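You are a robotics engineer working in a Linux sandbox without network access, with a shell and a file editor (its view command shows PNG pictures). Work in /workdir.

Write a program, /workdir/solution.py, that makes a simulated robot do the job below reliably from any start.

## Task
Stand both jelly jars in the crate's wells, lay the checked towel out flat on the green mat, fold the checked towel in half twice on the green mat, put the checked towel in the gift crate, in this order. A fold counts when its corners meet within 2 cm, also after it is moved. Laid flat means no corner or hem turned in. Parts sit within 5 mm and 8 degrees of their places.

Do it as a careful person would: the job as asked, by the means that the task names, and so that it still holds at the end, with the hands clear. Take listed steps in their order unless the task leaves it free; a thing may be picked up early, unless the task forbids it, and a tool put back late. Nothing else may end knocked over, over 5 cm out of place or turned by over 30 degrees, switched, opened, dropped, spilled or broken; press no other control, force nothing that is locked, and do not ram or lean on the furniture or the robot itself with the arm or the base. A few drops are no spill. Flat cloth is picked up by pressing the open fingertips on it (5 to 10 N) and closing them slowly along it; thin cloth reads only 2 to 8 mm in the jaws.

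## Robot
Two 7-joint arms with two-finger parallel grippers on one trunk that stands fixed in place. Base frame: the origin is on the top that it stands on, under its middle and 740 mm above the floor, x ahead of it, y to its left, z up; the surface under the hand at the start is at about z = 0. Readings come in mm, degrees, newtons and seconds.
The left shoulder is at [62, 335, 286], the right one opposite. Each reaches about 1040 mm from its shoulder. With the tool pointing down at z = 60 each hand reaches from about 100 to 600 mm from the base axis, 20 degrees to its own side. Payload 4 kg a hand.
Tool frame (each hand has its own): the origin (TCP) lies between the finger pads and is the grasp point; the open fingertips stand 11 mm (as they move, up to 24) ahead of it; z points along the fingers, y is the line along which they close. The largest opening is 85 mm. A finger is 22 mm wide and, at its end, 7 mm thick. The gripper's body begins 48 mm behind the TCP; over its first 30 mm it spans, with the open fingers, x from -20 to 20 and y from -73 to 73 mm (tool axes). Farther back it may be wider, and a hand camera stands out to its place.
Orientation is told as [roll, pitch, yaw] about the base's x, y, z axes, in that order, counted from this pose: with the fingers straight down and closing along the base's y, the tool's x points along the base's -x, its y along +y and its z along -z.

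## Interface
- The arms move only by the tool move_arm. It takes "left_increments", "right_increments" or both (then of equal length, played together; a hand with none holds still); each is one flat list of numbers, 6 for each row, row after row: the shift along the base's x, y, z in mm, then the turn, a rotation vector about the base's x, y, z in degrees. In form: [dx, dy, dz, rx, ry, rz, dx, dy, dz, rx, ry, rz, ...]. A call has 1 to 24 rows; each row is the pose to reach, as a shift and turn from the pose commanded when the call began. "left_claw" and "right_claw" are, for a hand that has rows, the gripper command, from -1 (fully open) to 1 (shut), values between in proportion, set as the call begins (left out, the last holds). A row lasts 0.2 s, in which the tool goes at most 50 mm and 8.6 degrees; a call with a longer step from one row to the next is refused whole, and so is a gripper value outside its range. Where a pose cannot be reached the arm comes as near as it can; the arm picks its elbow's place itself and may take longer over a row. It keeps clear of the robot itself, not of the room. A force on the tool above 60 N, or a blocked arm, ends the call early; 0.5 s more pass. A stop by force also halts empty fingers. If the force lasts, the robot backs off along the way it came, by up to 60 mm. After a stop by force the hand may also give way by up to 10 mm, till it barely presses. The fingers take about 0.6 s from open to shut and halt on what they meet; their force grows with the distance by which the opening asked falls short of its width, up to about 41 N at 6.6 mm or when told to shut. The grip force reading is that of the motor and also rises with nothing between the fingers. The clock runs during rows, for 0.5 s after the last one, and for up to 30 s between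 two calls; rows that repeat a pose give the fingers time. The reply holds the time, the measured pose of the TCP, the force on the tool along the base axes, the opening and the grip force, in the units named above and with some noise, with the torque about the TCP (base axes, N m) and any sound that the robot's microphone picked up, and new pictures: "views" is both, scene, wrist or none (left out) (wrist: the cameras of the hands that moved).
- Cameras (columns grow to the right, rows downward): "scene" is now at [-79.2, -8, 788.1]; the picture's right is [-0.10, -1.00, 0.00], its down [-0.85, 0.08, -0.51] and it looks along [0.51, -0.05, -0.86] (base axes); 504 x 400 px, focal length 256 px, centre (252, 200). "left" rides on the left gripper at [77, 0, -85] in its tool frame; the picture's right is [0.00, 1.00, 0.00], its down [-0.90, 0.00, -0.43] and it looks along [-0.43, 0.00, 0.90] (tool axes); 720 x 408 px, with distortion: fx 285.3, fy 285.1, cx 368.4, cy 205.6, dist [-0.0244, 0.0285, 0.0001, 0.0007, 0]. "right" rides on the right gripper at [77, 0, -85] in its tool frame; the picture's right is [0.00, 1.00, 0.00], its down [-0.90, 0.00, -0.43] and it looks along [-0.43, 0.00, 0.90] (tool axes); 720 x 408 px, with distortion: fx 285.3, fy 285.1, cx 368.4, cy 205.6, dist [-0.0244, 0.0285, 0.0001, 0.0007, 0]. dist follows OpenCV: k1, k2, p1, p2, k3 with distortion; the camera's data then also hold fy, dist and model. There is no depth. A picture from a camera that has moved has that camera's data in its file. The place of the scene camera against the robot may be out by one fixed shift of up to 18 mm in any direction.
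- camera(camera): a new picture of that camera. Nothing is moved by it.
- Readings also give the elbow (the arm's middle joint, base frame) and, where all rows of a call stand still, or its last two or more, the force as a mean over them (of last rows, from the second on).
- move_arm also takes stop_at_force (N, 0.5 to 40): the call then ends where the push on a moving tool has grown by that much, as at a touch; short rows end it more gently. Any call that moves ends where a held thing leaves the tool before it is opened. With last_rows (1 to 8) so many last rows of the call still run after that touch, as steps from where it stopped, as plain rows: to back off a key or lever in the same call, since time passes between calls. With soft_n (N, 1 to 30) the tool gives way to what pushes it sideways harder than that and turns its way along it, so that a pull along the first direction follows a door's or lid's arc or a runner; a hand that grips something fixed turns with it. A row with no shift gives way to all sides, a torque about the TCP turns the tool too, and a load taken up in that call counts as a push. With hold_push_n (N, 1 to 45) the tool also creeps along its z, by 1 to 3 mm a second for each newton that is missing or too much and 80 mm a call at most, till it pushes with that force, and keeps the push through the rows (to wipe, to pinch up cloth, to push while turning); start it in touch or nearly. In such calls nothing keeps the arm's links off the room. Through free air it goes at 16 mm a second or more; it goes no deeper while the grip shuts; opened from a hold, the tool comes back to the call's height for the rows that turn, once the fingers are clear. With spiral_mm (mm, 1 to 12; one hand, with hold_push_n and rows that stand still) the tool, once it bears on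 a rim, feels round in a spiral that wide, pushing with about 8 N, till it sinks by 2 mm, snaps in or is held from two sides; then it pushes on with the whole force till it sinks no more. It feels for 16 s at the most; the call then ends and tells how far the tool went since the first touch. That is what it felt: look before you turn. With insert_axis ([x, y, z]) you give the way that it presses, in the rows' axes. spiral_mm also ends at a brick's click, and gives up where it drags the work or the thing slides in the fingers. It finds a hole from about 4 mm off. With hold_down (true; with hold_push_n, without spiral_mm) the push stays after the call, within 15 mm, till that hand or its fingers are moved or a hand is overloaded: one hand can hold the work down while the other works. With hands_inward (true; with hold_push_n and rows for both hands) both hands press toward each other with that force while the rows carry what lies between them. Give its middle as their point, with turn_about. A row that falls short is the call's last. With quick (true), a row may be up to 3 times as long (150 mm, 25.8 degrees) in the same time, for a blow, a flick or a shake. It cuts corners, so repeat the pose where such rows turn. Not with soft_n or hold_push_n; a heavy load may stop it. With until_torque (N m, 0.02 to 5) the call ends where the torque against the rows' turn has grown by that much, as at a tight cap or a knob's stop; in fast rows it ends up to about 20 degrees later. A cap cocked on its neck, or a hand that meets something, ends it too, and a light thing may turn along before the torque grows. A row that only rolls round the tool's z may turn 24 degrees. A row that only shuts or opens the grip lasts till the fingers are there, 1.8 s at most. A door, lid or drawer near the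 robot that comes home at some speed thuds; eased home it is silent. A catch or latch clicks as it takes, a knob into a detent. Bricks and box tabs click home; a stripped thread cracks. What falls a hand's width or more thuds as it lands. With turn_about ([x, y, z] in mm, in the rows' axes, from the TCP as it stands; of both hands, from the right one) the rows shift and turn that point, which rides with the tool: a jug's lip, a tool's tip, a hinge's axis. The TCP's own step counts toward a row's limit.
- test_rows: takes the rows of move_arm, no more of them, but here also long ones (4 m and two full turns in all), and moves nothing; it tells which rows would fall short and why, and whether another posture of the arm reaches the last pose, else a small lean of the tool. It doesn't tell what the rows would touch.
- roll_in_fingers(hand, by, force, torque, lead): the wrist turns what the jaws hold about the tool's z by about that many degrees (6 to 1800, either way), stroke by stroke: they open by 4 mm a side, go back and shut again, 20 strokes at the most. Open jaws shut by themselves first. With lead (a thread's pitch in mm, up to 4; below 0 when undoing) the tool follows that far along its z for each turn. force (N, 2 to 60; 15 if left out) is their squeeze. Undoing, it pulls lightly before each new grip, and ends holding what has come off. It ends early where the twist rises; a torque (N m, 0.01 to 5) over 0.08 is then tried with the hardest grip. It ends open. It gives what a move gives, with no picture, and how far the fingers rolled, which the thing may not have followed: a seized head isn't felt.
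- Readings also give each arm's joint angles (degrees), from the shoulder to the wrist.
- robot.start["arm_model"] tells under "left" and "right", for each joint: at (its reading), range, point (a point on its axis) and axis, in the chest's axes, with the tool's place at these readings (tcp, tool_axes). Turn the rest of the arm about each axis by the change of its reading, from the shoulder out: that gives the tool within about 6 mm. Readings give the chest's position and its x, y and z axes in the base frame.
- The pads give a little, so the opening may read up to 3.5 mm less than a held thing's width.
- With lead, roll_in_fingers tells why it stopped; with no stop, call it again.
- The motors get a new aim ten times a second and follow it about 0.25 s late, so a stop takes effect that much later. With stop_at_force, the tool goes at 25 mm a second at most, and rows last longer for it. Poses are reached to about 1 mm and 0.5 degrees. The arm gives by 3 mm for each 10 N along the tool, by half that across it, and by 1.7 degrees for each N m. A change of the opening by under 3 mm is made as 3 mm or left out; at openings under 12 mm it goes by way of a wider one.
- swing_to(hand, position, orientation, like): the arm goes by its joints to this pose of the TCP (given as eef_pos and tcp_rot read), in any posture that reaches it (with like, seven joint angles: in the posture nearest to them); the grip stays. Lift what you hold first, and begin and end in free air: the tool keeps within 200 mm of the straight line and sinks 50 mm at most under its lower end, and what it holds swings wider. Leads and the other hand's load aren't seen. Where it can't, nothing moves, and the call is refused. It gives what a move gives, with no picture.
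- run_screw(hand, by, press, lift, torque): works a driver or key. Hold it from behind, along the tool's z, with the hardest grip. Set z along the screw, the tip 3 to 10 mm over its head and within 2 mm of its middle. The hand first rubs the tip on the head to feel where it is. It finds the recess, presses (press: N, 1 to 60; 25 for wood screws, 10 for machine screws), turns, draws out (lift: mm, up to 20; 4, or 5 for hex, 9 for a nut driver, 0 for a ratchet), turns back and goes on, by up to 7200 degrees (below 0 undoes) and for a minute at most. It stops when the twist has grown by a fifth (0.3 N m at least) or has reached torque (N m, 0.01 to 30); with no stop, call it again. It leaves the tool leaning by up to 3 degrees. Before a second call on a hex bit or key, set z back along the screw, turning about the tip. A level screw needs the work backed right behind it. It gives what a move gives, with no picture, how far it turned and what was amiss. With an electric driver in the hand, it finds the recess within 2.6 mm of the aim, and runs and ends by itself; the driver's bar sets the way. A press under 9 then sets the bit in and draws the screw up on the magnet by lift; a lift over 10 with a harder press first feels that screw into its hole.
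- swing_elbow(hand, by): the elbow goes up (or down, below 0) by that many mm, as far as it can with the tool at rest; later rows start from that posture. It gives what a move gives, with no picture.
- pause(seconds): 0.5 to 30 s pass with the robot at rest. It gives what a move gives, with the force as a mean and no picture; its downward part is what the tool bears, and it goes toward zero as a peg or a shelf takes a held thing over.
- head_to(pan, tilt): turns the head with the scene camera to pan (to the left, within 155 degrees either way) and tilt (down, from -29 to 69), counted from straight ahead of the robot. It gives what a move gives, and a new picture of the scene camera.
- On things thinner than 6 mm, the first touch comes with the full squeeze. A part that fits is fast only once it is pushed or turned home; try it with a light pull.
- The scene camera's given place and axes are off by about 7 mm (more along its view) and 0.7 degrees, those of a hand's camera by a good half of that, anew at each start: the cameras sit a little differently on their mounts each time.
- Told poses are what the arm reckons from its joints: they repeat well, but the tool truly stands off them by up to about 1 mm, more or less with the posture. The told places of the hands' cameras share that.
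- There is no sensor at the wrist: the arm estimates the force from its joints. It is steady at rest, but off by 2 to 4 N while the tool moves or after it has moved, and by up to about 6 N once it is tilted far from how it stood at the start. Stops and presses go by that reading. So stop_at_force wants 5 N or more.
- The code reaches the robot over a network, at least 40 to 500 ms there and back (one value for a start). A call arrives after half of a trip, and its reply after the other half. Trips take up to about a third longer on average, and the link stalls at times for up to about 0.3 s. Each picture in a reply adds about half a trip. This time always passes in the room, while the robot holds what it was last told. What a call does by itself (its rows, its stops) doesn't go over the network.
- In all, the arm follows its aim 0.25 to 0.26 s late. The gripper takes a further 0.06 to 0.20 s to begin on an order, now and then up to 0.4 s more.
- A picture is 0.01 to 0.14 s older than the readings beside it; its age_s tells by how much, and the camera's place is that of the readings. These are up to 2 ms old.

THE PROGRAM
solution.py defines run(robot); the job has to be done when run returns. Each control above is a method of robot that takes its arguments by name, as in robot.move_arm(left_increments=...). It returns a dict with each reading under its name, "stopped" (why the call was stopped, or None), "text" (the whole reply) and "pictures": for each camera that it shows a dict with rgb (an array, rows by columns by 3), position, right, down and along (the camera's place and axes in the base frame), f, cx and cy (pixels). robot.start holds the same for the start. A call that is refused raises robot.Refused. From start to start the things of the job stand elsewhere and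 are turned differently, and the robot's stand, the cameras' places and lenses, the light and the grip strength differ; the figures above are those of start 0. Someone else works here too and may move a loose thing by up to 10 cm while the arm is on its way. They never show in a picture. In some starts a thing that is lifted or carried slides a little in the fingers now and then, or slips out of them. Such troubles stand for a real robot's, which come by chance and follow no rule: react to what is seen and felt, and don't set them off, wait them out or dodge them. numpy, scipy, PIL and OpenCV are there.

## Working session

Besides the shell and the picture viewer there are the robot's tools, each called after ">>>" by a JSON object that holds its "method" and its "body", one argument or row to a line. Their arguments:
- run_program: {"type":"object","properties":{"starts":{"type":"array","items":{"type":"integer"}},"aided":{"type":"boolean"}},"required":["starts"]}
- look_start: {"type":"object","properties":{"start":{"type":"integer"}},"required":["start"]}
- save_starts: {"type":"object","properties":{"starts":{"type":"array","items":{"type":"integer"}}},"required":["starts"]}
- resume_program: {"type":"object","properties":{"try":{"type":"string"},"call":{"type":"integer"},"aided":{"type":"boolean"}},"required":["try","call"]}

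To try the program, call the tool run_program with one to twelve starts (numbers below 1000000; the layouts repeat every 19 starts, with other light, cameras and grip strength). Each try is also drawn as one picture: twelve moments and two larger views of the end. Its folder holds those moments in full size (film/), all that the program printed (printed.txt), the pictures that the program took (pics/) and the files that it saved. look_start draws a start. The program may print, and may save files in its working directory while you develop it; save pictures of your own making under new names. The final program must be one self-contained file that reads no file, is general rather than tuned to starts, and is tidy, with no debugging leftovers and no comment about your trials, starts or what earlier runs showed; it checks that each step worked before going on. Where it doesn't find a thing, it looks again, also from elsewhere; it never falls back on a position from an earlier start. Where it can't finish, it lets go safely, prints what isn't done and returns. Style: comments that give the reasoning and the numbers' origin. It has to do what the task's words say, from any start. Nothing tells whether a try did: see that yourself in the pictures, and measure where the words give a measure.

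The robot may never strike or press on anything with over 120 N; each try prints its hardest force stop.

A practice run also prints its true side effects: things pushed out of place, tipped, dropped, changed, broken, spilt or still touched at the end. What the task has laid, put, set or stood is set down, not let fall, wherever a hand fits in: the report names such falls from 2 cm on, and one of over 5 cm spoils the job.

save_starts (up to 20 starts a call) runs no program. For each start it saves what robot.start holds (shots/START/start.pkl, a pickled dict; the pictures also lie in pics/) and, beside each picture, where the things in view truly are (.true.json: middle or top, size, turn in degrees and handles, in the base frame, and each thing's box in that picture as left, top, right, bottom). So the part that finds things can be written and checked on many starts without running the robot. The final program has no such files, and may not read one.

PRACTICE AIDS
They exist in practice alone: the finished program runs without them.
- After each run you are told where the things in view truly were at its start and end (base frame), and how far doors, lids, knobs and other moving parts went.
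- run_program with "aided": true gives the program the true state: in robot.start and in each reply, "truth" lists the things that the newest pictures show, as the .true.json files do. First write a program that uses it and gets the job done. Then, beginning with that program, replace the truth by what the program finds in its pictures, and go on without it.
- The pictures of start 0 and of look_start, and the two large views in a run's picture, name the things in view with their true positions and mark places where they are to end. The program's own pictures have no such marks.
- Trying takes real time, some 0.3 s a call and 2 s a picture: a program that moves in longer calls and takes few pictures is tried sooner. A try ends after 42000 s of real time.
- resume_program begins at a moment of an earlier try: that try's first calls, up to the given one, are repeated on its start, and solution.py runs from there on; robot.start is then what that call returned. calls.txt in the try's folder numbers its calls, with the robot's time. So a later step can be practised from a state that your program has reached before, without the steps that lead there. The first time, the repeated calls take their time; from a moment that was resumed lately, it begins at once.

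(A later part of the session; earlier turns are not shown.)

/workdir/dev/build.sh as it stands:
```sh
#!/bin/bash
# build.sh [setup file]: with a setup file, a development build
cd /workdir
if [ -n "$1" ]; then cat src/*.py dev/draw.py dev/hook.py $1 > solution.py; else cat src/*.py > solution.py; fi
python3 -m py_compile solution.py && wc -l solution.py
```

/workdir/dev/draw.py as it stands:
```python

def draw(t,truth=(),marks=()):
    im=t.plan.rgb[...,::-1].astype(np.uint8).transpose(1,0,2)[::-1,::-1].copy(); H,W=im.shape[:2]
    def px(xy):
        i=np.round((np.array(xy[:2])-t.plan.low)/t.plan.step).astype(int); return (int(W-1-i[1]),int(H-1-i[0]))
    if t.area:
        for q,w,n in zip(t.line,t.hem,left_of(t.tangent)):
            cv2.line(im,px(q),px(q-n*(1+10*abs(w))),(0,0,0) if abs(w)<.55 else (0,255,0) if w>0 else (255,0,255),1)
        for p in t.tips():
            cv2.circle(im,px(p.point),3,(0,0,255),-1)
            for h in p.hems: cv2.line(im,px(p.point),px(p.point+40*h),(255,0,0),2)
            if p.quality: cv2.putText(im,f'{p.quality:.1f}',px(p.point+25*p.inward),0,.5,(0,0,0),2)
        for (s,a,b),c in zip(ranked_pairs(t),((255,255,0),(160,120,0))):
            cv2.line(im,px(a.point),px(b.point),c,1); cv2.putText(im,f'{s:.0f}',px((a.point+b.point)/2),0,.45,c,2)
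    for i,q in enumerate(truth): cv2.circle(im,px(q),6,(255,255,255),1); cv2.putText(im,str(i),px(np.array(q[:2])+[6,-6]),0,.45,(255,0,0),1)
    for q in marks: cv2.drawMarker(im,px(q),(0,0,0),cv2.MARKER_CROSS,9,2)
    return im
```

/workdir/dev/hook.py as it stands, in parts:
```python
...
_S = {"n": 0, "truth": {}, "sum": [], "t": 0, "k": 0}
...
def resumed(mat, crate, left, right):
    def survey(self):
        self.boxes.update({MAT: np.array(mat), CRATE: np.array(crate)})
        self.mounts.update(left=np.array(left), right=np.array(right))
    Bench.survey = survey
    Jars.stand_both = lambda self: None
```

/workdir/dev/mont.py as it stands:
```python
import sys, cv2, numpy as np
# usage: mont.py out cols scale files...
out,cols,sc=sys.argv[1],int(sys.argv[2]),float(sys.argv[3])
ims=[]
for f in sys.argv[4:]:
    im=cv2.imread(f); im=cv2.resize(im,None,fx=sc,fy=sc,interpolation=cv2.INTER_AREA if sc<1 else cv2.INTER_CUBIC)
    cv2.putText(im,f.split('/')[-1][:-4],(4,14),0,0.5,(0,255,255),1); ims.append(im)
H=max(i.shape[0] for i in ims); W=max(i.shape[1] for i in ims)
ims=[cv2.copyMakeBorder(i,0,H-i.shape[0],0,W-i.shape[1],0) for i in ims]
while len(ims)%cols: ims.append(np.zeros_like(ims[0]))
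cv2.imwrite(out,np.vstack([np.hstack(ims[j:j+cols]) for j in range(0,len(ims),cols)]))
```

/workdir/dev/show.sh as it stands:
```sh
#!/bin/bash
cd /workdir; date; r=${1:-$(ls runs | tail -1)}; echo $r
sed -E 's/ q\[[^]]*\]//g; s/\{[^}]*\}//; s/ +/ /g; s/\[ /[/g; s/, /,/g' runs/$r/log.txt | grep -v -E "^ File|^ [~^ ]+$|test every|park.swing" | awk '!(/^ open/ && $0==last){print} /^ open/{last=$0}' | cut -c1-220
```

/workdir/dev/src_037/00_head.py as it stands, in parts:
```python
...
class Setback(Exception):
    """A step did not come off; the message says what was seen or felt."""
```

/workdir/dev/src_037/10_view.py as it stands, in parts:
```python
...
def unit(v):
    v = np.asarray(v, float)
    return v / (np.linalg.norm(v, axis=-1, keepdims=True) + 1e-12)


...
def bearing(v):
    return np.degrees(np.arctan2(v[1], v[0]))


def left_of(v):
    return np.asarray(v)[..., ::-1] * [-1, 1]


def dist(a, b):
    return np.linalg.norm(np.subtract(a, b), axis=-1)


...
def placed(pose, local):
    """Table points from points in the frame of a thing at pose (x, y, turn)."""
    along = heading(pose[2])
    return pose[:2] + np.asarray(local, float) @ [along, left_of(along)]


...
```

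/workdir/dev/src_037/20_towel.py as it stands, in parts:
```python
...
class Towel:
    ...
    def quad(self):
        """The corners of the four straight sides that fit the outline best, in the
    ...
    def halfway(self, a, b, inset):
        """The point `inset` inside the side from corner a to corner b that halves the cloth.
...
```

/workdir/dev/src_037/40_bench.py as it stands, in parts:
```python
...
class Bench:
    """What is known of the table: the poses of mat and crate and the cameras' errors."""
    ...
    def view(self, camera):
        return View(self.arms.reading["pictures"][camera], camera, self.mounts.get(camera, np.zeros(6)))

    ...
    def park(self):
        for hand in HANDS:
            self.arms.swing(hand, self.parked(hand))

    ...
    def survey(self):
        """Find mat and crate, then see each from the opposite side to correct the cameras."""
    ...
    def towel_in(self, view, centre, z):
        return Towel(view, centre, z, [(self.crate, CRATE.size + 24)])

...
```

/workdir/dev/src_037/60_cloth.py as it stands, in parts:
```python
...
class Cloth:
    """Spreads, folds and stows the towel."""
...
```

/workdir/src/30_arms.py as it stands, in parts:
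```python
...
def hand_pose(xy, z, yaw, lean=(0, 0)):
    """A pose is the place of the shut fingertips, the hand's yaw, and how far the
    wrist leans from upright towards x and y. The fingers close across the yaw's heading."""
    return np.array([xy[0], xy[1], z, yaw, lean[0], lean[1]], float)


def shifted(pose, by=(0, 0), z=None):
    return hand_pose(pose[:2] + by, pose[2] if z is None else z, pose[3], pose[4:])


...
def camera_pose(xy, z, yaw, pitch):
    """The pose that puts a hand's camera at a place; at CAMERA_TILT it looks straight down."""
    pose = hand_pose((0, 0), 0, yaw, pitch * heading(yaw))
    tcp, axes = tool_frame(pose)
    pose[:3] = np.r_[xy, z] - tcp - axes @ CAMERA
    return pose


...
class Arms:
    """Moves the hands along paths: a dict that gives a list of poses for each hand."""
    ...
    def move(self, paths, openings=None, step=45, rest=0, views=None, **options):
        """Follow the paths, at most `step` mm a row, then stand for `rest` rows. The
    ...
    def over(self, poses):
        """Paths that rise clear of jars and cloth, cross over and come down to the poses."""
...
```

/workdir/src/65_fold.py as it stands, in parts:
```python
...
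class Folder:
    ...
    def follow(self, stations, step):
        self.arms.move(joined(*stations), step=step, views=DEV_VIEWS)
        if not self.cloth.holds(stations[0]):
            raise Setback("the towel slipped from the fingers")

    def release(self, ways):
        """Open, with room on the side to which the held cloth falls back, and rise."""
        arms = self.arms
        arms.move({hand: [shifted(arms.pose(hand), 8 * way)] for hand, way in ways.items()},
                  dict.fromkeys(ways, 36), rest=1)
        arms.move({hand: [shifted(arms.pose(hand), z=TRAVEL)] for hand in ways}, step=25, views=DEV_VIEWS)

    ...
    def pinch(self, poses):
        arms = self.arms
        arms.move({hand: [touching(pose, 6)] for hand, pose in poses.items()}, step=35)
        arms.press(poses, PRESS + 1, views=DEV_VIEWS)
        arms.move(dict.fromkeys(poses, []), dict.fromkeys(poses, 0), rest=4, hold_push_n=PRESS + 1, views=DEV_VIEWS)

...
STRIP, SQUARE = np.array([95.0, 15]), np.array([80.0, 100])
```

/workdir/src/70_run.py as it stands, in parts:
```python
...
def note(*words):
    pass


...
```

View /workdir/view/m.png

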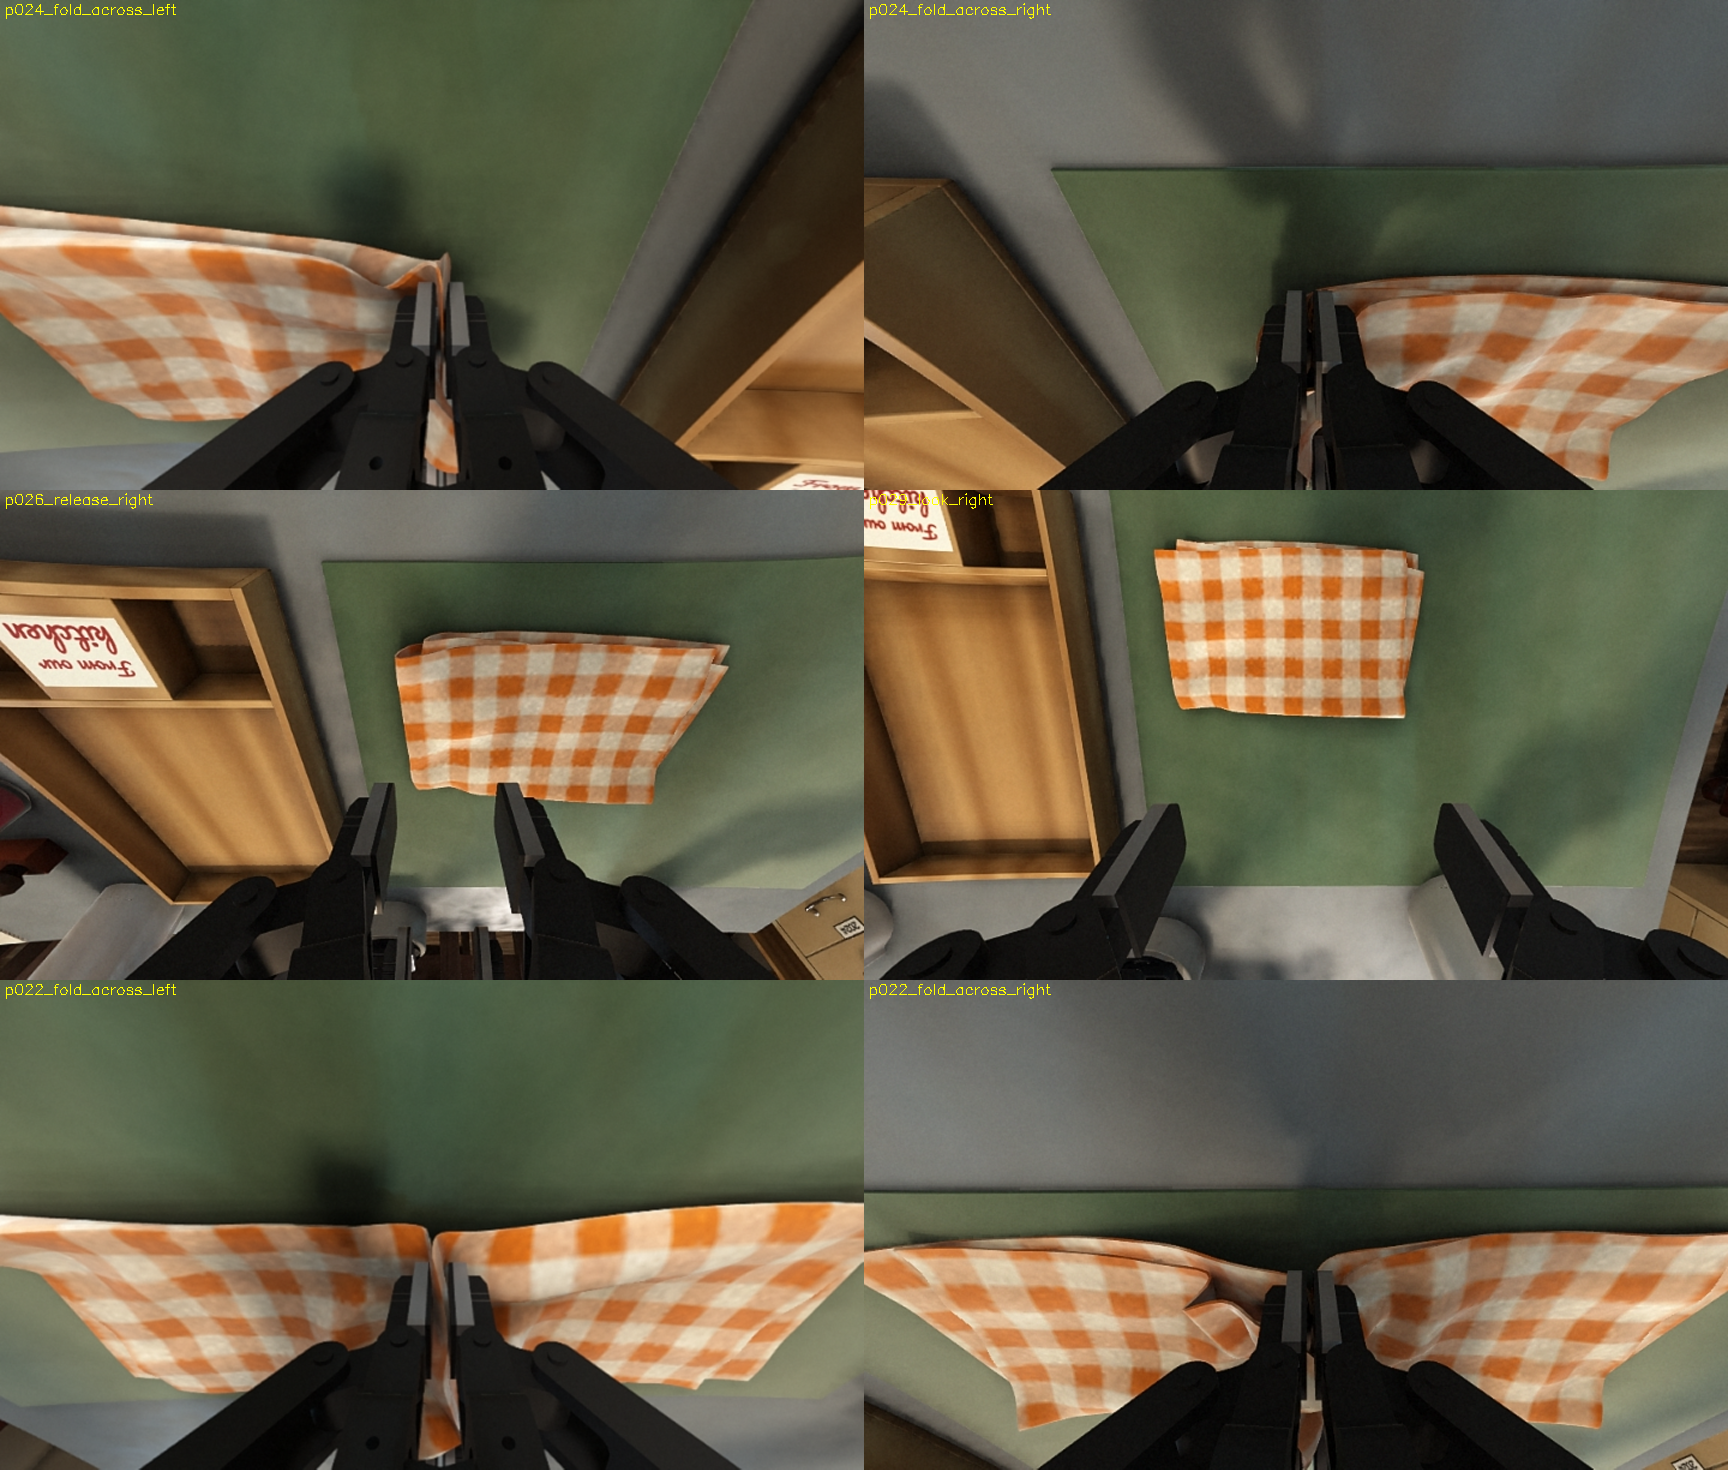

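```bash
cd /workdir; ls -la --time-style=full-iso dev/x*.py dev/y*.py dev/z1.py dev/e*.py | awk '{print $6,$7,$9}' | cut -c1-60; for f in x10 x11 x12 x13 y1 y2 y3 z1; do echo "=== $f"; head -c 1700 dev/$f.py; done; ls runs | awk -F_ '{print $1}' | uniq -c | awk '{printf "%s:%s ", $2,$1}'
```

```text
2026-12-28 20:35:14.975302348 dev/e1.py
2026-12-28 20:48:30.952972901 dev/e2.py
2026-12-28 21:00:05.315878832 dev/e3.py
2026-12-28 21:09:49.687919357 dev/e4.py
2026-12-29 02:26:02.386762511 dev/x10.py
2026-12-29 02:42:02.650194776 dev/x11.py
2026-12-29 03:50:03.296284388 dev/x12.py
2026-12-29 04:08:39.865961375 dev/x13.py
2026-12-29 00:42:56.863696581 dev/x8.py
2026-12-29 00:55:24.389597707 dev/x9.py
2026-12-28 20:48:30.944972900 dev/xlib.py
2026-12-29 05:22:50.804579471 dev/y1.py
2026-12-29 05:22:50.805761488 dev/y1b.py
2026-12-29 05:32:14.341736180 dev/y2.py
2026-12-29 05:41:19.429711701 dev/y3.py
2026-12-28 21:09:49.686150776 dev/ylib.py
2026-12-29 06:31:57.428772454 dev/z1.py
=== x10
def straddle(self, grips, yaws, thick, press):
    arms = self.arms
    def at(hand, part, z):
        grip = grips[hand]; w = grip.opening * (1 - part)
        tilt = min(np.degrees(thick / (w + 7)), V["most tilt"] * thick)
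        return shifted(tilted(hand, grip.centre + part * grip.slide * grip.inward, yaws[hand], -tilt * grip.inward), z=z)
    arms.move(arms.over({hand: at(hand, 0, 70) for hand in grips}), {hand: grip.opening for hand, grip in grips.items()})
    arms.move({hand: [at(hand, 0, 8 + thick / 2)] for hand in grips}, step=35)
    arms.move(dict.fromkeys(grips, []), rest=3, hold_push_n=press, views=DEV_VIEWS)
    for part in V["parts"]:
        arms.move({hand: [at(hand, part, arms.pose(hand)[2])] for hand in grips},
                  {hand: grip.opening * (1 - part) for hand, grip in grips.items()}, rest=1 + 2 * (part == 1), hold_push_n=press, views=DEV_VIEWS)
    arms.move({hand: [shifted(arms.pose(hand), z=28)] for hand in grips}, step=15)
    if not self.holds(grips): raise Setback("the fingers shut on nothing")

def free_corner(self, expected):
    towels = [self.bench.towel_in(self.bench.view(h), expected[:2], 4.0) for h in HANDS]
    line, tangent = (np.concatenate([getattr(t, n)[~t.cut] for t in towels]) for n in ("line", "tangent"))
    local, along = local_to(expected, line), heading(expected[2])
    edge = (tangent @ along > 0.9) & (np.abs(local[:, 1]) < 60) & (np.abs(local[:, 0] - TOWEL_LONG / 4) < 100)
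    point, direction = fit_line(line[edge]); direction *= np.sign(direction @ along)
    local = local_to(np.r_[point, bearing(direction)], line)
    side = (tangent @ left_of(direction) < -0.9) & (np.abs(local[:, 1] - 35) < 25) & (np.abs(local_t=== x11
def hang_and_lay(self, name, centres, poses, goal, turn, drop, opening, press):
    """goal: pose of the crease's middle at the end; its heading is the way of laying."""
    arms = self.arms
    start = np.mean([centres[h] for h in HANDS], 0); way = heading(goal[2])
    def at(hand, middle, part, z):
        pivot = np.r_[0, 0, part * turn]
        return hand_pose(middle + placed(pivot, centres[hand] - start), z, poses[hand][3] + part * turn, placed(pivot, poses[hand][4:]))
    run = V["run"] * drop; first = goal[:2] - run * way
    up = {hand: [at(hand, start, 0, drop + 18)] + [at(hand, start + p * (first - start), p, drop + 18) for p in (.33, .67, 1)] for hand in HANDS}
    down = {hand: [at(hand, goal[:2] - back * way, 1, z) for back, z in ((0.66 * run, 0.76 * drop), (22, 32), (0, V["end z"]))] for hand in HANDS}
    check(self, name, {hand: arms.over(poses)[hand] + up[hand] + down[hand] for hand in HANDS})
    pinch2(self, {hand: Grip(centres[hand], way, opening, 0) for hand in HANDS}, poses, press)
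    arms.move(up, step=28, views="wrist", rest=2); arms.move(down, step=22, views="wrist")
    arms.move({hand: [shifted(arms.pose(hand), 8 * way)] for hand in HANDS}, dict.fromkeys(HANDS, 36), rest=1, views="wrist")
    arms.move({hand: [shifted(arms.pose(hand), z=70)] for hand in HANDS}, step=30)

def foldE1(self, towel):
    arms, mat = self.arms, self.bench.mat
    if abs(arms.reading["right_joint angles"][0]) > 110: arms.tidy("right")
    nr, fr, fl, nl = towel.quad()
    near, far = (nr + nl) / 2, (fr + fl) / 2
    out = unit(far - near); shift = V["shift1"] * left_of(out)
    centres = {"left": near + V["inset"] * out + shift, "right": far - V["inset"] * out + shif=== x12
def midpoint(towel, a, b, inset):
    along = unit(b - a)
    point = towel.stripe_edge((a + b) / 2 + 25 * left_of(along), along)
    near = np.abs((towel.line - point) @ along) < 35
    near &= towel.tangent @ along > 0.8
    depth = np.median((point - towel.line[near]) @ left_of(along))
    note("midpoint", point, "shift", round((point - (a + b) / 2) @ along, 1), "depth", round(depth, 1))
    return point + (inset - depth) * left_of(along)

def backed(pose, by):
    pose = pose.copy(); pose[:3] -= by * tool_frame(pose)[1][:, 2]; return pose

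def pinch3(self, poses, opening, press):
    arms = self.arms
    arms.move(arms.over({hand: backed(touching(pose), 60) for hand, pose in poses.items()}) if arms.pose("right")[2] > 100 else {hand: [backed(touching(pose), 30)] for hand, pose in poses.items()}, dict.fromkeys(poses, opening))
    arms.move({hand: [backed(touching(pose), 6)] for hand, pose in poses.items()}, step=35, views=DEV_VIEWS)
    arms.move(dict.fromkeys(poses, []), rest=3, hold_push_n=press, views=DEV_VIEWS)
    arms.move(dict.fromkeys(poses, []), dict.fromkeys(poses, opening / 2), rest=2, hold_push_n=press, views=DEV_VIEWS)
    arms.move(dict.fromkeys(poses, []), dict.fromkeys(poses, 0), rest=3, hold_push_n=press, views=DEV_VIEWS)
    arms.move({hand: [shifted(arms.pose(hand), z=28)] for hand in poses}, step=15, views=DEV_VIEWS)
    if not self.holds(poses): raise Setback("the fingers shut on nothing")

def hang_and_lay(self, name, poses, goal, turn, drop, opening, press, before=None):
    arms = self.arms
    start = np.mean([poses[h][:2] for h in HANDS], 0); way = heading(goal[2])
    def at(hand, middle, part, z):
        pivot = np.r_[0, 0, part * turn]
   === x13
def pinch3(self, poses, opening, press, over=True):
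    arms = self.arms
    if over: arms.move(arms.over({hand: backed(touching(pose), 60) for hand, pose in poses.items()}), dict.fromkeys(poses, opening))
    else: arms.move({hand: [backed(touching(pose), 40)] for hand, pose in poses.items()}, dict.fromkeys(poses, opening))
    arms.move({hand: [backed(touching(pose), 6)] for hand, pose in poses.items()}, step=35)
    arms.move(dict.fromkeys(poses, []), rest=3, hold_push_n=press, views=DEV_VIEWS)
    arms.move(dict.fromkeys(poses, []), dict.fromkeys(poses, opening / 2), rest=2, hold_push_n=press, views=DEV_VIEWS)
    arms.move(dict.fromkeys(poses, []), dict.fromkeys(poses, 0), rest=3, hold_push_n=press, views=DEV_VIEWS)
    arms.move({hand: [shifted(arms.pose(hand), z=28)] for hand in poses}, step=15, views=DEV_VIEWS)
    if not self.holds(poses): raise Setback("the fingers shut on nothing")

def probeT2(self, towel):
    arms, mat = self.arms, self.bench.mat
    nr, fr, fl, nl = towel.quad()
    crease, hem = midpoint(towel, nr, fr, 0), midpoint(towel, fl, nl, 0)
    out = unit(hem - crease)
    poses = {"left": tilted("left", hem - V["hem in"] * out, bearing(out), 0, V["lean2"]), "right": tilted("right", crease + V["crease in"] * out, bearing(out) - 360, 0, V["crease lean"])}
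    arms.move(arms.over({h: backed(touching(p), 60) for h, p in poses.items()}), dict.fromkeys(HANDS, V["open2"]))
    pinch3(self, {"right": poses["right"]}, V["open2"], V["press2"], False)
    for z in (30, 55, 80, 105):
        arms.move({"right": [shifted(poses["right"], z * z / 840 * out, z=z)], "left": []}, step=15, views="wrist")
    arms.move({"right": [shifted(poses["right"], 5 * out, z=V=== y1
STRIP = np.array([26.0, 25])
V.update({"elev": 58, "radius": 185, "end z": 18, "lean share": 0.4, "turn": 1})
def foldL(self, towel):
    arms, mat = self.arms, self.bench.mat
    if abs(arms.reading["right_joint angles"][0]) > 110: arms.tidy("right")
    near_right, far_right, far_left, near_left = towel.quad()
    points = {"left": towel.halfway(far_left, near_left, 25), "right": towel.halfway(near_right, far_right, 25)}
    across = bearing(points["left"] - points["right"])
    poses = {"left": level_pose("left", points["left"], 0, across), "right": level_pose("right", points["right"], 0, across - 180)}
    note("points", points)
    up, down = self.laying(poses, placed(mat, STRIP + (TOWEL_SHORT / 4 - 20, 0)), heading(mat[2]), mat[2] + 90 - across, TOWEL_SHORT / 2 - 25)
    self.check_reach(poses, *up, *down)
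    arms.move(arms.over({hand: shifted(pose, z=60) for hand, pose in poses.items()}), dict.fromkeys(HANDS, 51))
    arms.move({hand: [touching(pose, 6)] for hand, pose in poses.items()}, step=35)
    arms.move(dict.fromkeys(HANDS, []), rest=3, hold_push_n=PRESS)
    arms.move(dict.fromkeys(HANDS, []), dict.fromkeys(HANDS, 0), rest=4, hold_push_n=PRESS)
    self.follow([{hand: shifted(arms.pose(hand), z=28) for hand in HANDS}], 15)
    self.follow(up, 30)
    self.follow(down, 24)
    return towel

def page_turn(self, towel):
    arms, mat = self.arms, self.bench.mat
    way = heading(mat[2])
    centre = middle_of({hand: arms.pose(hand) for hand in HANDS})
    start = arms.pose("right")
    reach = dist(start[:2], centre)
    arms.move({"left": [shifted(arms.pose("left"), 8 * way)]}, {"left": 36}, rest=1)
    arms.move(arms.over({"left": camera_pose(placed(mat, (3=== y2
def crease_grip(self, towel):
    _, far_right, far_left, _ = towel.quad()
    grip = EdgeGrip(towel, {"right": far_right, "left": far_left}, V["depth3"], V["thick3"], (25, 25))
    return grip
def _poses(self, closed, z=0):
    width = self.opening * (1 - closed)
    tilt = min(np.degrees(self.thickness / (width + 7)), 1.8 * self.thickness)
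    return {hand: hand_pose(point - width / 2 * self.inward, z, wrapped(bearing(self.inward) + 90, {"left": 200, "right": -130}[hand]), -tilt * self.inward)
            for hand, point in self.points.items()}
EdgeGrip.poses = _poses
def shake(self, towel):
    mat = self.bench.mat
    grip = crease_grip(self, towel)
    poses, way, drop = grip.held(), heading(mat[2]), TOWEL_SHORT / 2 - V["hold3"]
    up, down = self.laying(poses, placed(mat, STRIP + (TOWEL_SHORT / 4 - V["hold3"], 100)), way, wrapped(mat[2] + 180 - bearing(grip.inward)), drop)
    up[0] = carried(poses, middle_of(poses) + 25 * grip.inward, 0, 75)
    self.check_reach(grip.poses(0), *up, *down)
    self.straddle(grip)
    self.follow(up, 25)
    self.follow(down, 20)
    self.release(way, 0)
    return self.look(STRIP + (0, 100), (TOWEL_SHORT / 2, TOWEL_LONG / 2), 8.0)
def see(self, towel):
    towel = self.bench.towel_in(self.bench.view("right"), placed(self.bench.mat, STRIP + (0, 100)), 12.0); note("towel", towel); return towel
def setup(k):
    common(); Cloth.spread = lambda self, expected: None; Folder.fold_first = lambda self, towel: None
    Folder.fold_second, Folder.shake_down, Folder.stow = see, shake, stop
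    V.update(VAR)
=== y3
def page_turn(self, towel):
    arms, mat = self.arms, self.bench.mat
    way = heading(mat[2])
    centre = np.r_[middle_of({hand: arms.pose(hand) for hand in HANDS}), mat[2]]
    start = arms.pose("right")
    reach = dist(start[:2], centre[:2])
    arms.move({"left": [shifted(arms.pose("left"), 8 * way)]}, {"left": 36}, rest=1)
    arms.move(arms.over({"left": self.bench.parked("left")}))
    path = []
    for x, y, z in V["page"]:
        out = np.array([x - 19, y * reach / 192])
        azimuth = wrapped(bearing(out), -180) if z > 20 else -270
        elevation = np.degrees(np.arctan2(z - 18, np.linalg.norm(out)))
        path.append(hand_pose(placed(centre, out + (19, 0)), z, mat[2] + azimuth, -V["lean share"] * elevation * heading(mat[2] + azimuth)))
    for part in (path[:3], path[3:5], path[5:]):
        arms.move({"right": part}, step=25, views="wrist")
    arms.move({"right": [shifted(arms.pose("right"), 8 * way)]}, {"right": 36}, rest=1, views="wrist")
    arms.move({"right": [shifted(arms.pose("right"), z=TRAVEL)]}, step=25)
    return self.look(STRIP + (0, TOWEL_LONG / 4), (TOWEL_SHORT / 2, TOWEL_LONG / 2), 12.0)

def stow(self, towel):
    arms, bench = self.arms, self.bench
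    grip = crease_grip(self, towel)
    poses, drop = grip.held(), TOWEL_SHORT / 2 - V["hold3"]
    turn, side = wrapped(bench.crate[2] + 90 - bearing(grip.inward)), V["side"]
    def at(y, z, part=1): return carried(poses, placed(bench.crate, BAY_MIDDLE + (0, y)), part * turn, z)
    end = TOWEL_SHORT / 4 - V["hold3"] + 4
    start = middle_of(poses)
    up = [carried(poses, start + 25 * grip.inward, 0, 75), carried(poses, start + 60 * grip.inward, 0, drop + 35), at(-200, drop + 62, 0.=== z1
class HemGrip(CreaseGrip):
    def __init__(self, towel):
        _, right, left, _ = towel.quad()
        along = unit(right - left)
        self.inward = -left_of(along)
        self.opening = V["depth"] + V["outside"]
        points = {"left": towel.inside_edge(left + V["end"] * along, self.inward, V["depth"]),
                  "right": towel.inside_edge(right - V["end"] * along, self.inward, V["depth"])}
        self.held = level_pair(points, 0, {"left": bearing(along) + 360, "right": bearing(along)})

def stow(self, towel):
    arms, bench = self.arms, self.bench
    grip = HemGrip(towel)
    poses, tail = grip.held, TOWEL_SHORT / 2 - V["depth"]
    turn = wrapped(bench.crate[2] + 90 - bearing(grip.inward))
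    def at(y, z): return carried(poses, placed(bench.crate, BAY_MIDDLE + (0, y)), turn, z)
    start = middle_of(poses)
    up = [carried(poses, start + 0.12 * tail * grip.inward, 0, 0.6 * tail + 10), carried(poses, start + 0.6 * tail * grip.inward, 0, tail + 25),
          carried(poses, start + tail * grip.inward, 0, tail + 65)]
    for y0 in (120, 100, 85, 70):
        a, b = middle_of(up[-1]), middle_of(at(y0, 0))
        over = [carried(poses, a + (b - a) * (p, p), min(1, 1.4 * p) * turn, tail + 65) for p in (0.2, 0.4, 0.6, 0.8, 1)]
        end = V["depth"] - TOWEL_SHORT / 4 - 8
        inside = [at(y0, tail + 25), at(y0 - 45, tail - 10), at(5, 50), at(end + 15, 28), at(end, 22)]
        if y0 == 120: note("rows", np.c_[tuple(arms.rows(joined(arms.over(grip.poses(0)), *up, *over, *inside), 120, 60).values())][15:20])
        try: self.check_reach(grip.poses(0), *up, *over, *inside); break
        except Setback: pass
    else: return
    self.straddle(grip)
002:1 003:2 004:6 005:12 006:12 007:1 008:1 009:1 010:1 011:1 012:1 013:1 014:1 015:1 016:1 017:1 018:1 019:1 020:1 021:1 022:1 023:1 024:1 025:1 026:1 027:1 028:1 029:1 030:1 031:1 032:1 033:1 034:1 035:12 036:12 037:12 038:1 039:1 040:1 041:1 042:1 043:1 044:1 045:1 
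```

```bash
cd /workdir; cat > dev/w0.py <<'EOF'
def begin(robot, size=None):
    arms = Arms(robot); bench = Bench(arms); cloth = Cloth(bench); bench.survey()
    folder = Folder(cloth)
    strip = bench.towel_in(bench.view("right"), placed(bench.mat, STRIP), 6.0); note("towel", strip)
    bench.park()
    return arms, bench, cloth, folder, strip
def setup(k):
    global DEV_VIEWS, DEV_SCENE
    DEV_VIEWS, DEV_SCENE = "wrist", "both"
    resumed([284.7,-270,0],[303,135.9,0],[-0.8,0.9,-3.3,0.2,-0.4,0],[-0.9,-0.2,5,-0.3,-0.1,-0.2])
def DEV_CHECK(limit):
    c = np.array(_S["truth"]["checked towel"]["own_corners"], float)
    if dist(c[:, None], c).max() > limit: raise Setback("corners apart")
EOF
cat > dev/w1.py <<'EOF'
def fold_one(arms, bench, folder, strip):
    near_right, far_right, far_left, near_left = strip.quad()
    crease, hem = strip.halfway(near_left, near_right, 0), strip.halfway(far_right, far_left, 0)
    out = unit(hem - crease); way = left_of(out)
    pose = hand_pose(crease + 32 * out - 3 * way, 0, bearing(out) - 180)
    eye = camera_pose((520, -30), 260, 225, 25 - 50)
    arms.move(arms.over({"right": shifted(pose, z=60)}), {"right": 72})
    folder.pinch({"right": pose})
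    for z in (30, 110, 215):
        folder.follow([{"right": shifted(pose, z=z)}], 25)
    folder.follow([{"right": hand_pose(pose[:2], 215, pose[3], -15 * out)}], 25)
    folder.follow([{"right": hand_pose(pose[:2] - 130 * way, 215, pose[3], -15 * out)}], 25)
    end = hand_pose(pose[:2] + 150 * way, 18, pose[3], -8 * out)
    folder.follow([{"right": hand_pose(end[:2] - 230 * way, 178, pose[3], -15 * out)}, {"right": hand_pose(end[:2] - 160 * way, 155, pose[3], -15 * out)}], 20)
    folder.follow([{"right": shifted(end, -22 * way, 38)}, {"right": end}], 24)
    folder.release({"right": way})
def _run(robot):
    arms, bench, cloth, folder, strip = begin(robot)
    fold_one(arms, bench, folder, strip)
EOF
dev/build.sh "dev/w0.py dev/w1.py"
```

```text
1665 solution.py
```

>>> {"method": "resume_program", "body": {
  "try": "039_start7",
  "call": 79,
  "aided": true
}}

```text
start 7: the program ran to its end; ended at 246 s after 15 calls; force stops 0; side effects: none; picture: runs/046_start7/film.png
truly, at the start (base frame, mm): cactus jelly jar middle [473.0, 343.0, 41.0], turned 130.0 degrees; cactus jelly jar middle [281.0, 343.0, 41.0], turned -121.0 degrees; checked towel middle [612.0, -312.0, 19.0], its own corners [[735.0, -411.0, 16.0], [636.0, -414.0, 5.0], [522.0, -248.0, 1.0], [665.0, -242.0, 24.0]], 22% lying open; green mat top [285.0, -270.0, 2.0], turned 90.0 degrees; gift crate top [269.0, 135.0, 5.0], turned 90.0 degrees; gift crate middle [303.0, 135.0, 20.0], turned 90.0 degrees
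truly, at the end (base frame, mm): cactus jelly jar middle [473.0, 343.0, 41.0], turned 130.0 degrees; cactus jelly jar middle [281.0, 343.0, 41.0], turned -121.0 degrees; checked towel middle [351.0, -214.0, 10.0], its own corners [[336.0, -302.0, 3.0], [379.0, -326.0, 3.0], [335.0, -293.0, 17.0], [324.0, -341.0, 20.0]], 27% lying open; green mat top [285.0, -270.0, 2.0], turned 90.0 degrees; gift crate top [269.0, 135.0, 5.0], turned 90.0 degrees; gift crate middle [303.0, 135.0, 20.0], turned 90.0 degrees
0.49 | sim 246s wall 203s
```

```bash
cd /workdir; dev/show.sh; r=runs/$(ls runs | tail -1); python3 dev/mont.py view/m.png 3 0.8 $(ls $r/p0*_right.png | tail -9)
```

```text
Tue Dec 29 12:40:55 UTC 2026
046_start7
TOWEL 0 area 0.49 open 0.5 top 19.0 own [[447,-39,3],[451,-41,9],[451,-472,5],[444,-471,3]] d03 432 d12 431 d01 7 d23 7 dmax 433
2 fold_one t 221.2 r:[347.3 -258.6 60.2 -180.3 0.2 -0.2] F[-1.2,0.9,0.7] w72.5
3 fold_one.pinch t 222.9 r:[346.2 -258. 7.9 -180.8 -0.2 -0.1] F[0.7,-0.6,3.2] w72.5
4 pinch.press t 224.7 r:[346.1 -257.7 1.8 -180.8 -0.2 -0.1] F[-0.2,1.3,2.0] w72.5
5 pinch.press t 226.5 r:[346.2 -257.6 -3.5 -180.8 -0.2 -0.1] F[-2.3,1.4,7.7] w72.7
6 fold_one.pinch t 229.7 r:[346.8 -257.6 5.5 -180.7 -0.3 -0.2] F[-0.5,1.5,8.0] w10.1
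 open 0.44 top 37.0 own [[432,-45,6],[436,-60,9],[437,-448,4],[429,-467,3]] d03 422 d12 388 d01 16 d23 21 dmax 422
7 fold_one t 230.5 r:[346.2 -258.4 27.2 -180.3 0.3 0.4] F[0.3,0.2,0.4] w7.7
 open 0.45 top 52.0 own [[427,-49,6],[431,-65,9],[439,-445,4],[429,-466,3]] d03 417 d12 380 d01 17 d23 23 dmax 417
8 fold_one t 232.1 r:[346.6 -257.8 110.8 -180.7 -0.2 0. ] F[1.2,0.8,-0.4] w7.2
 open 0.36 top 130.0 own [[416,-80,7],[419,-96,9],[433,-388,4],[421,-426,3]] d03 346 d12 292 d01 16 d23 40 dmax 346
9 fold_one t 233.9 r:[346.2 -258.4 214.5 -180.7 0.1 -0.1] F[0.7,0.6,-0.5] w7.2
 open 0.12 top 234.0 own [[346,-195,3],[358,-204,4],[382,-247,17],[380,-299,3]] d03 109 d12 51 d01 15 d23 54 dmax 109
10 fold_one t 234.9 r:[347. -258. 215.5 -180.2 -15. 0.3] F[0.6,1.2,0.1] w7.2
 open 0.12 top 238.0 own [[345,-195,3],[379,-203,3],[381,-246,24],[380,-299,3]] d03 110 d12 48 d01 35 d23 57 dmax 110
11 fold_one t 236.8 r:[345.4 -389.2 214.8 -180.6 -15. -0.2] F[-0.5,2.1,1.5] w7.2
 open 0.1 top 237.0 own [[333,-297,3],[386,-323,3],[354,-378,25],[356,-325,3]] d03 36 d12 67 d01 59 d23 57 dmax 87
12 fold_one t 239.7 r:[346.7 -268.9 154.5 -180.8 -15.3 0.2] F[0.5,1.7,0.4] w7.2
 open 0.14 top 176.0 own [[331,-297,5],[385,-311,3],[363,-355,3],[357,-326,3]] d03 39 d12 49 d01 56 d23 30 dmax 66
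13 fold_one t 242.4 r:[347.3 -107.7 17.2 -180.5 -7.9 0.3] F[1.1,-1.0,2.6] w7.7
 open 0.27 top 48.0 own [[336,-301,3],[379,-326,3],[336,-293,18],[324,-341,19]] d03 45 d12 56 d01 50 d23 49 dmax 59
14 fold_one.release t 243.5 r:[347.7 -99.9 17.7 -180.4 -7.7 0.2] F[-0.5,-1.8,0.2] w36.5
15 fold_one.release t 245.8 r:[348.4 -99.1 140.4 -180.4 -7.7 0.2] F[0.2,0.1,-1.9] w36.5
 open 0.27 top 47.0 own [[336,-302,3],[379,-326,3],[335,-293,17],[324,-341,20]] d03 44 d12 57 d01 49 d23 49 dmax 59
```

View /workdir/view/m.png

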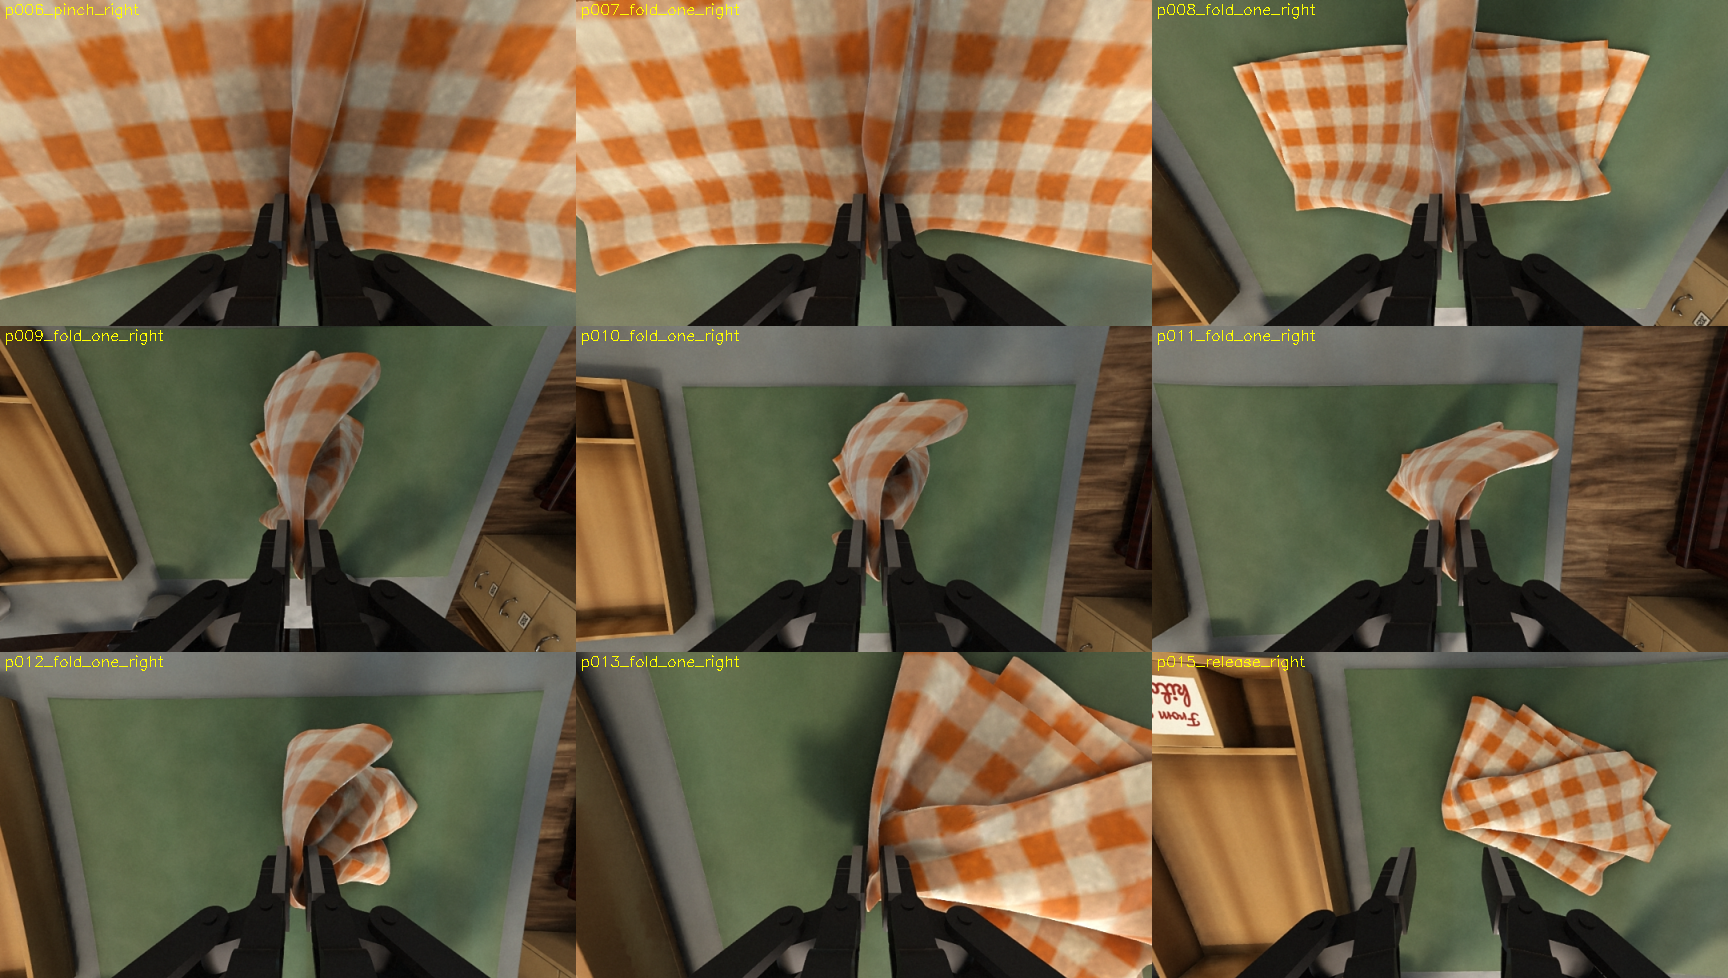

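```bash
cd /workdir; ls runs | tail -3; cd runs/045_start7; python3 ../../dev/mont.py ../../view/m.png 3 0.8 p008_take_bottom_hem_left.png p009_take_bottom_hem_right.png p012_press_right.png p013_pinch_right.png p014_take_bottom_hem_right.png p015_take_bottom_hem_left.png p016_take_bottom_hem_left.png p018_fold_across_left.png p021_pinch_left.png
```

```text
044_start7
045_start7
046_start7
```

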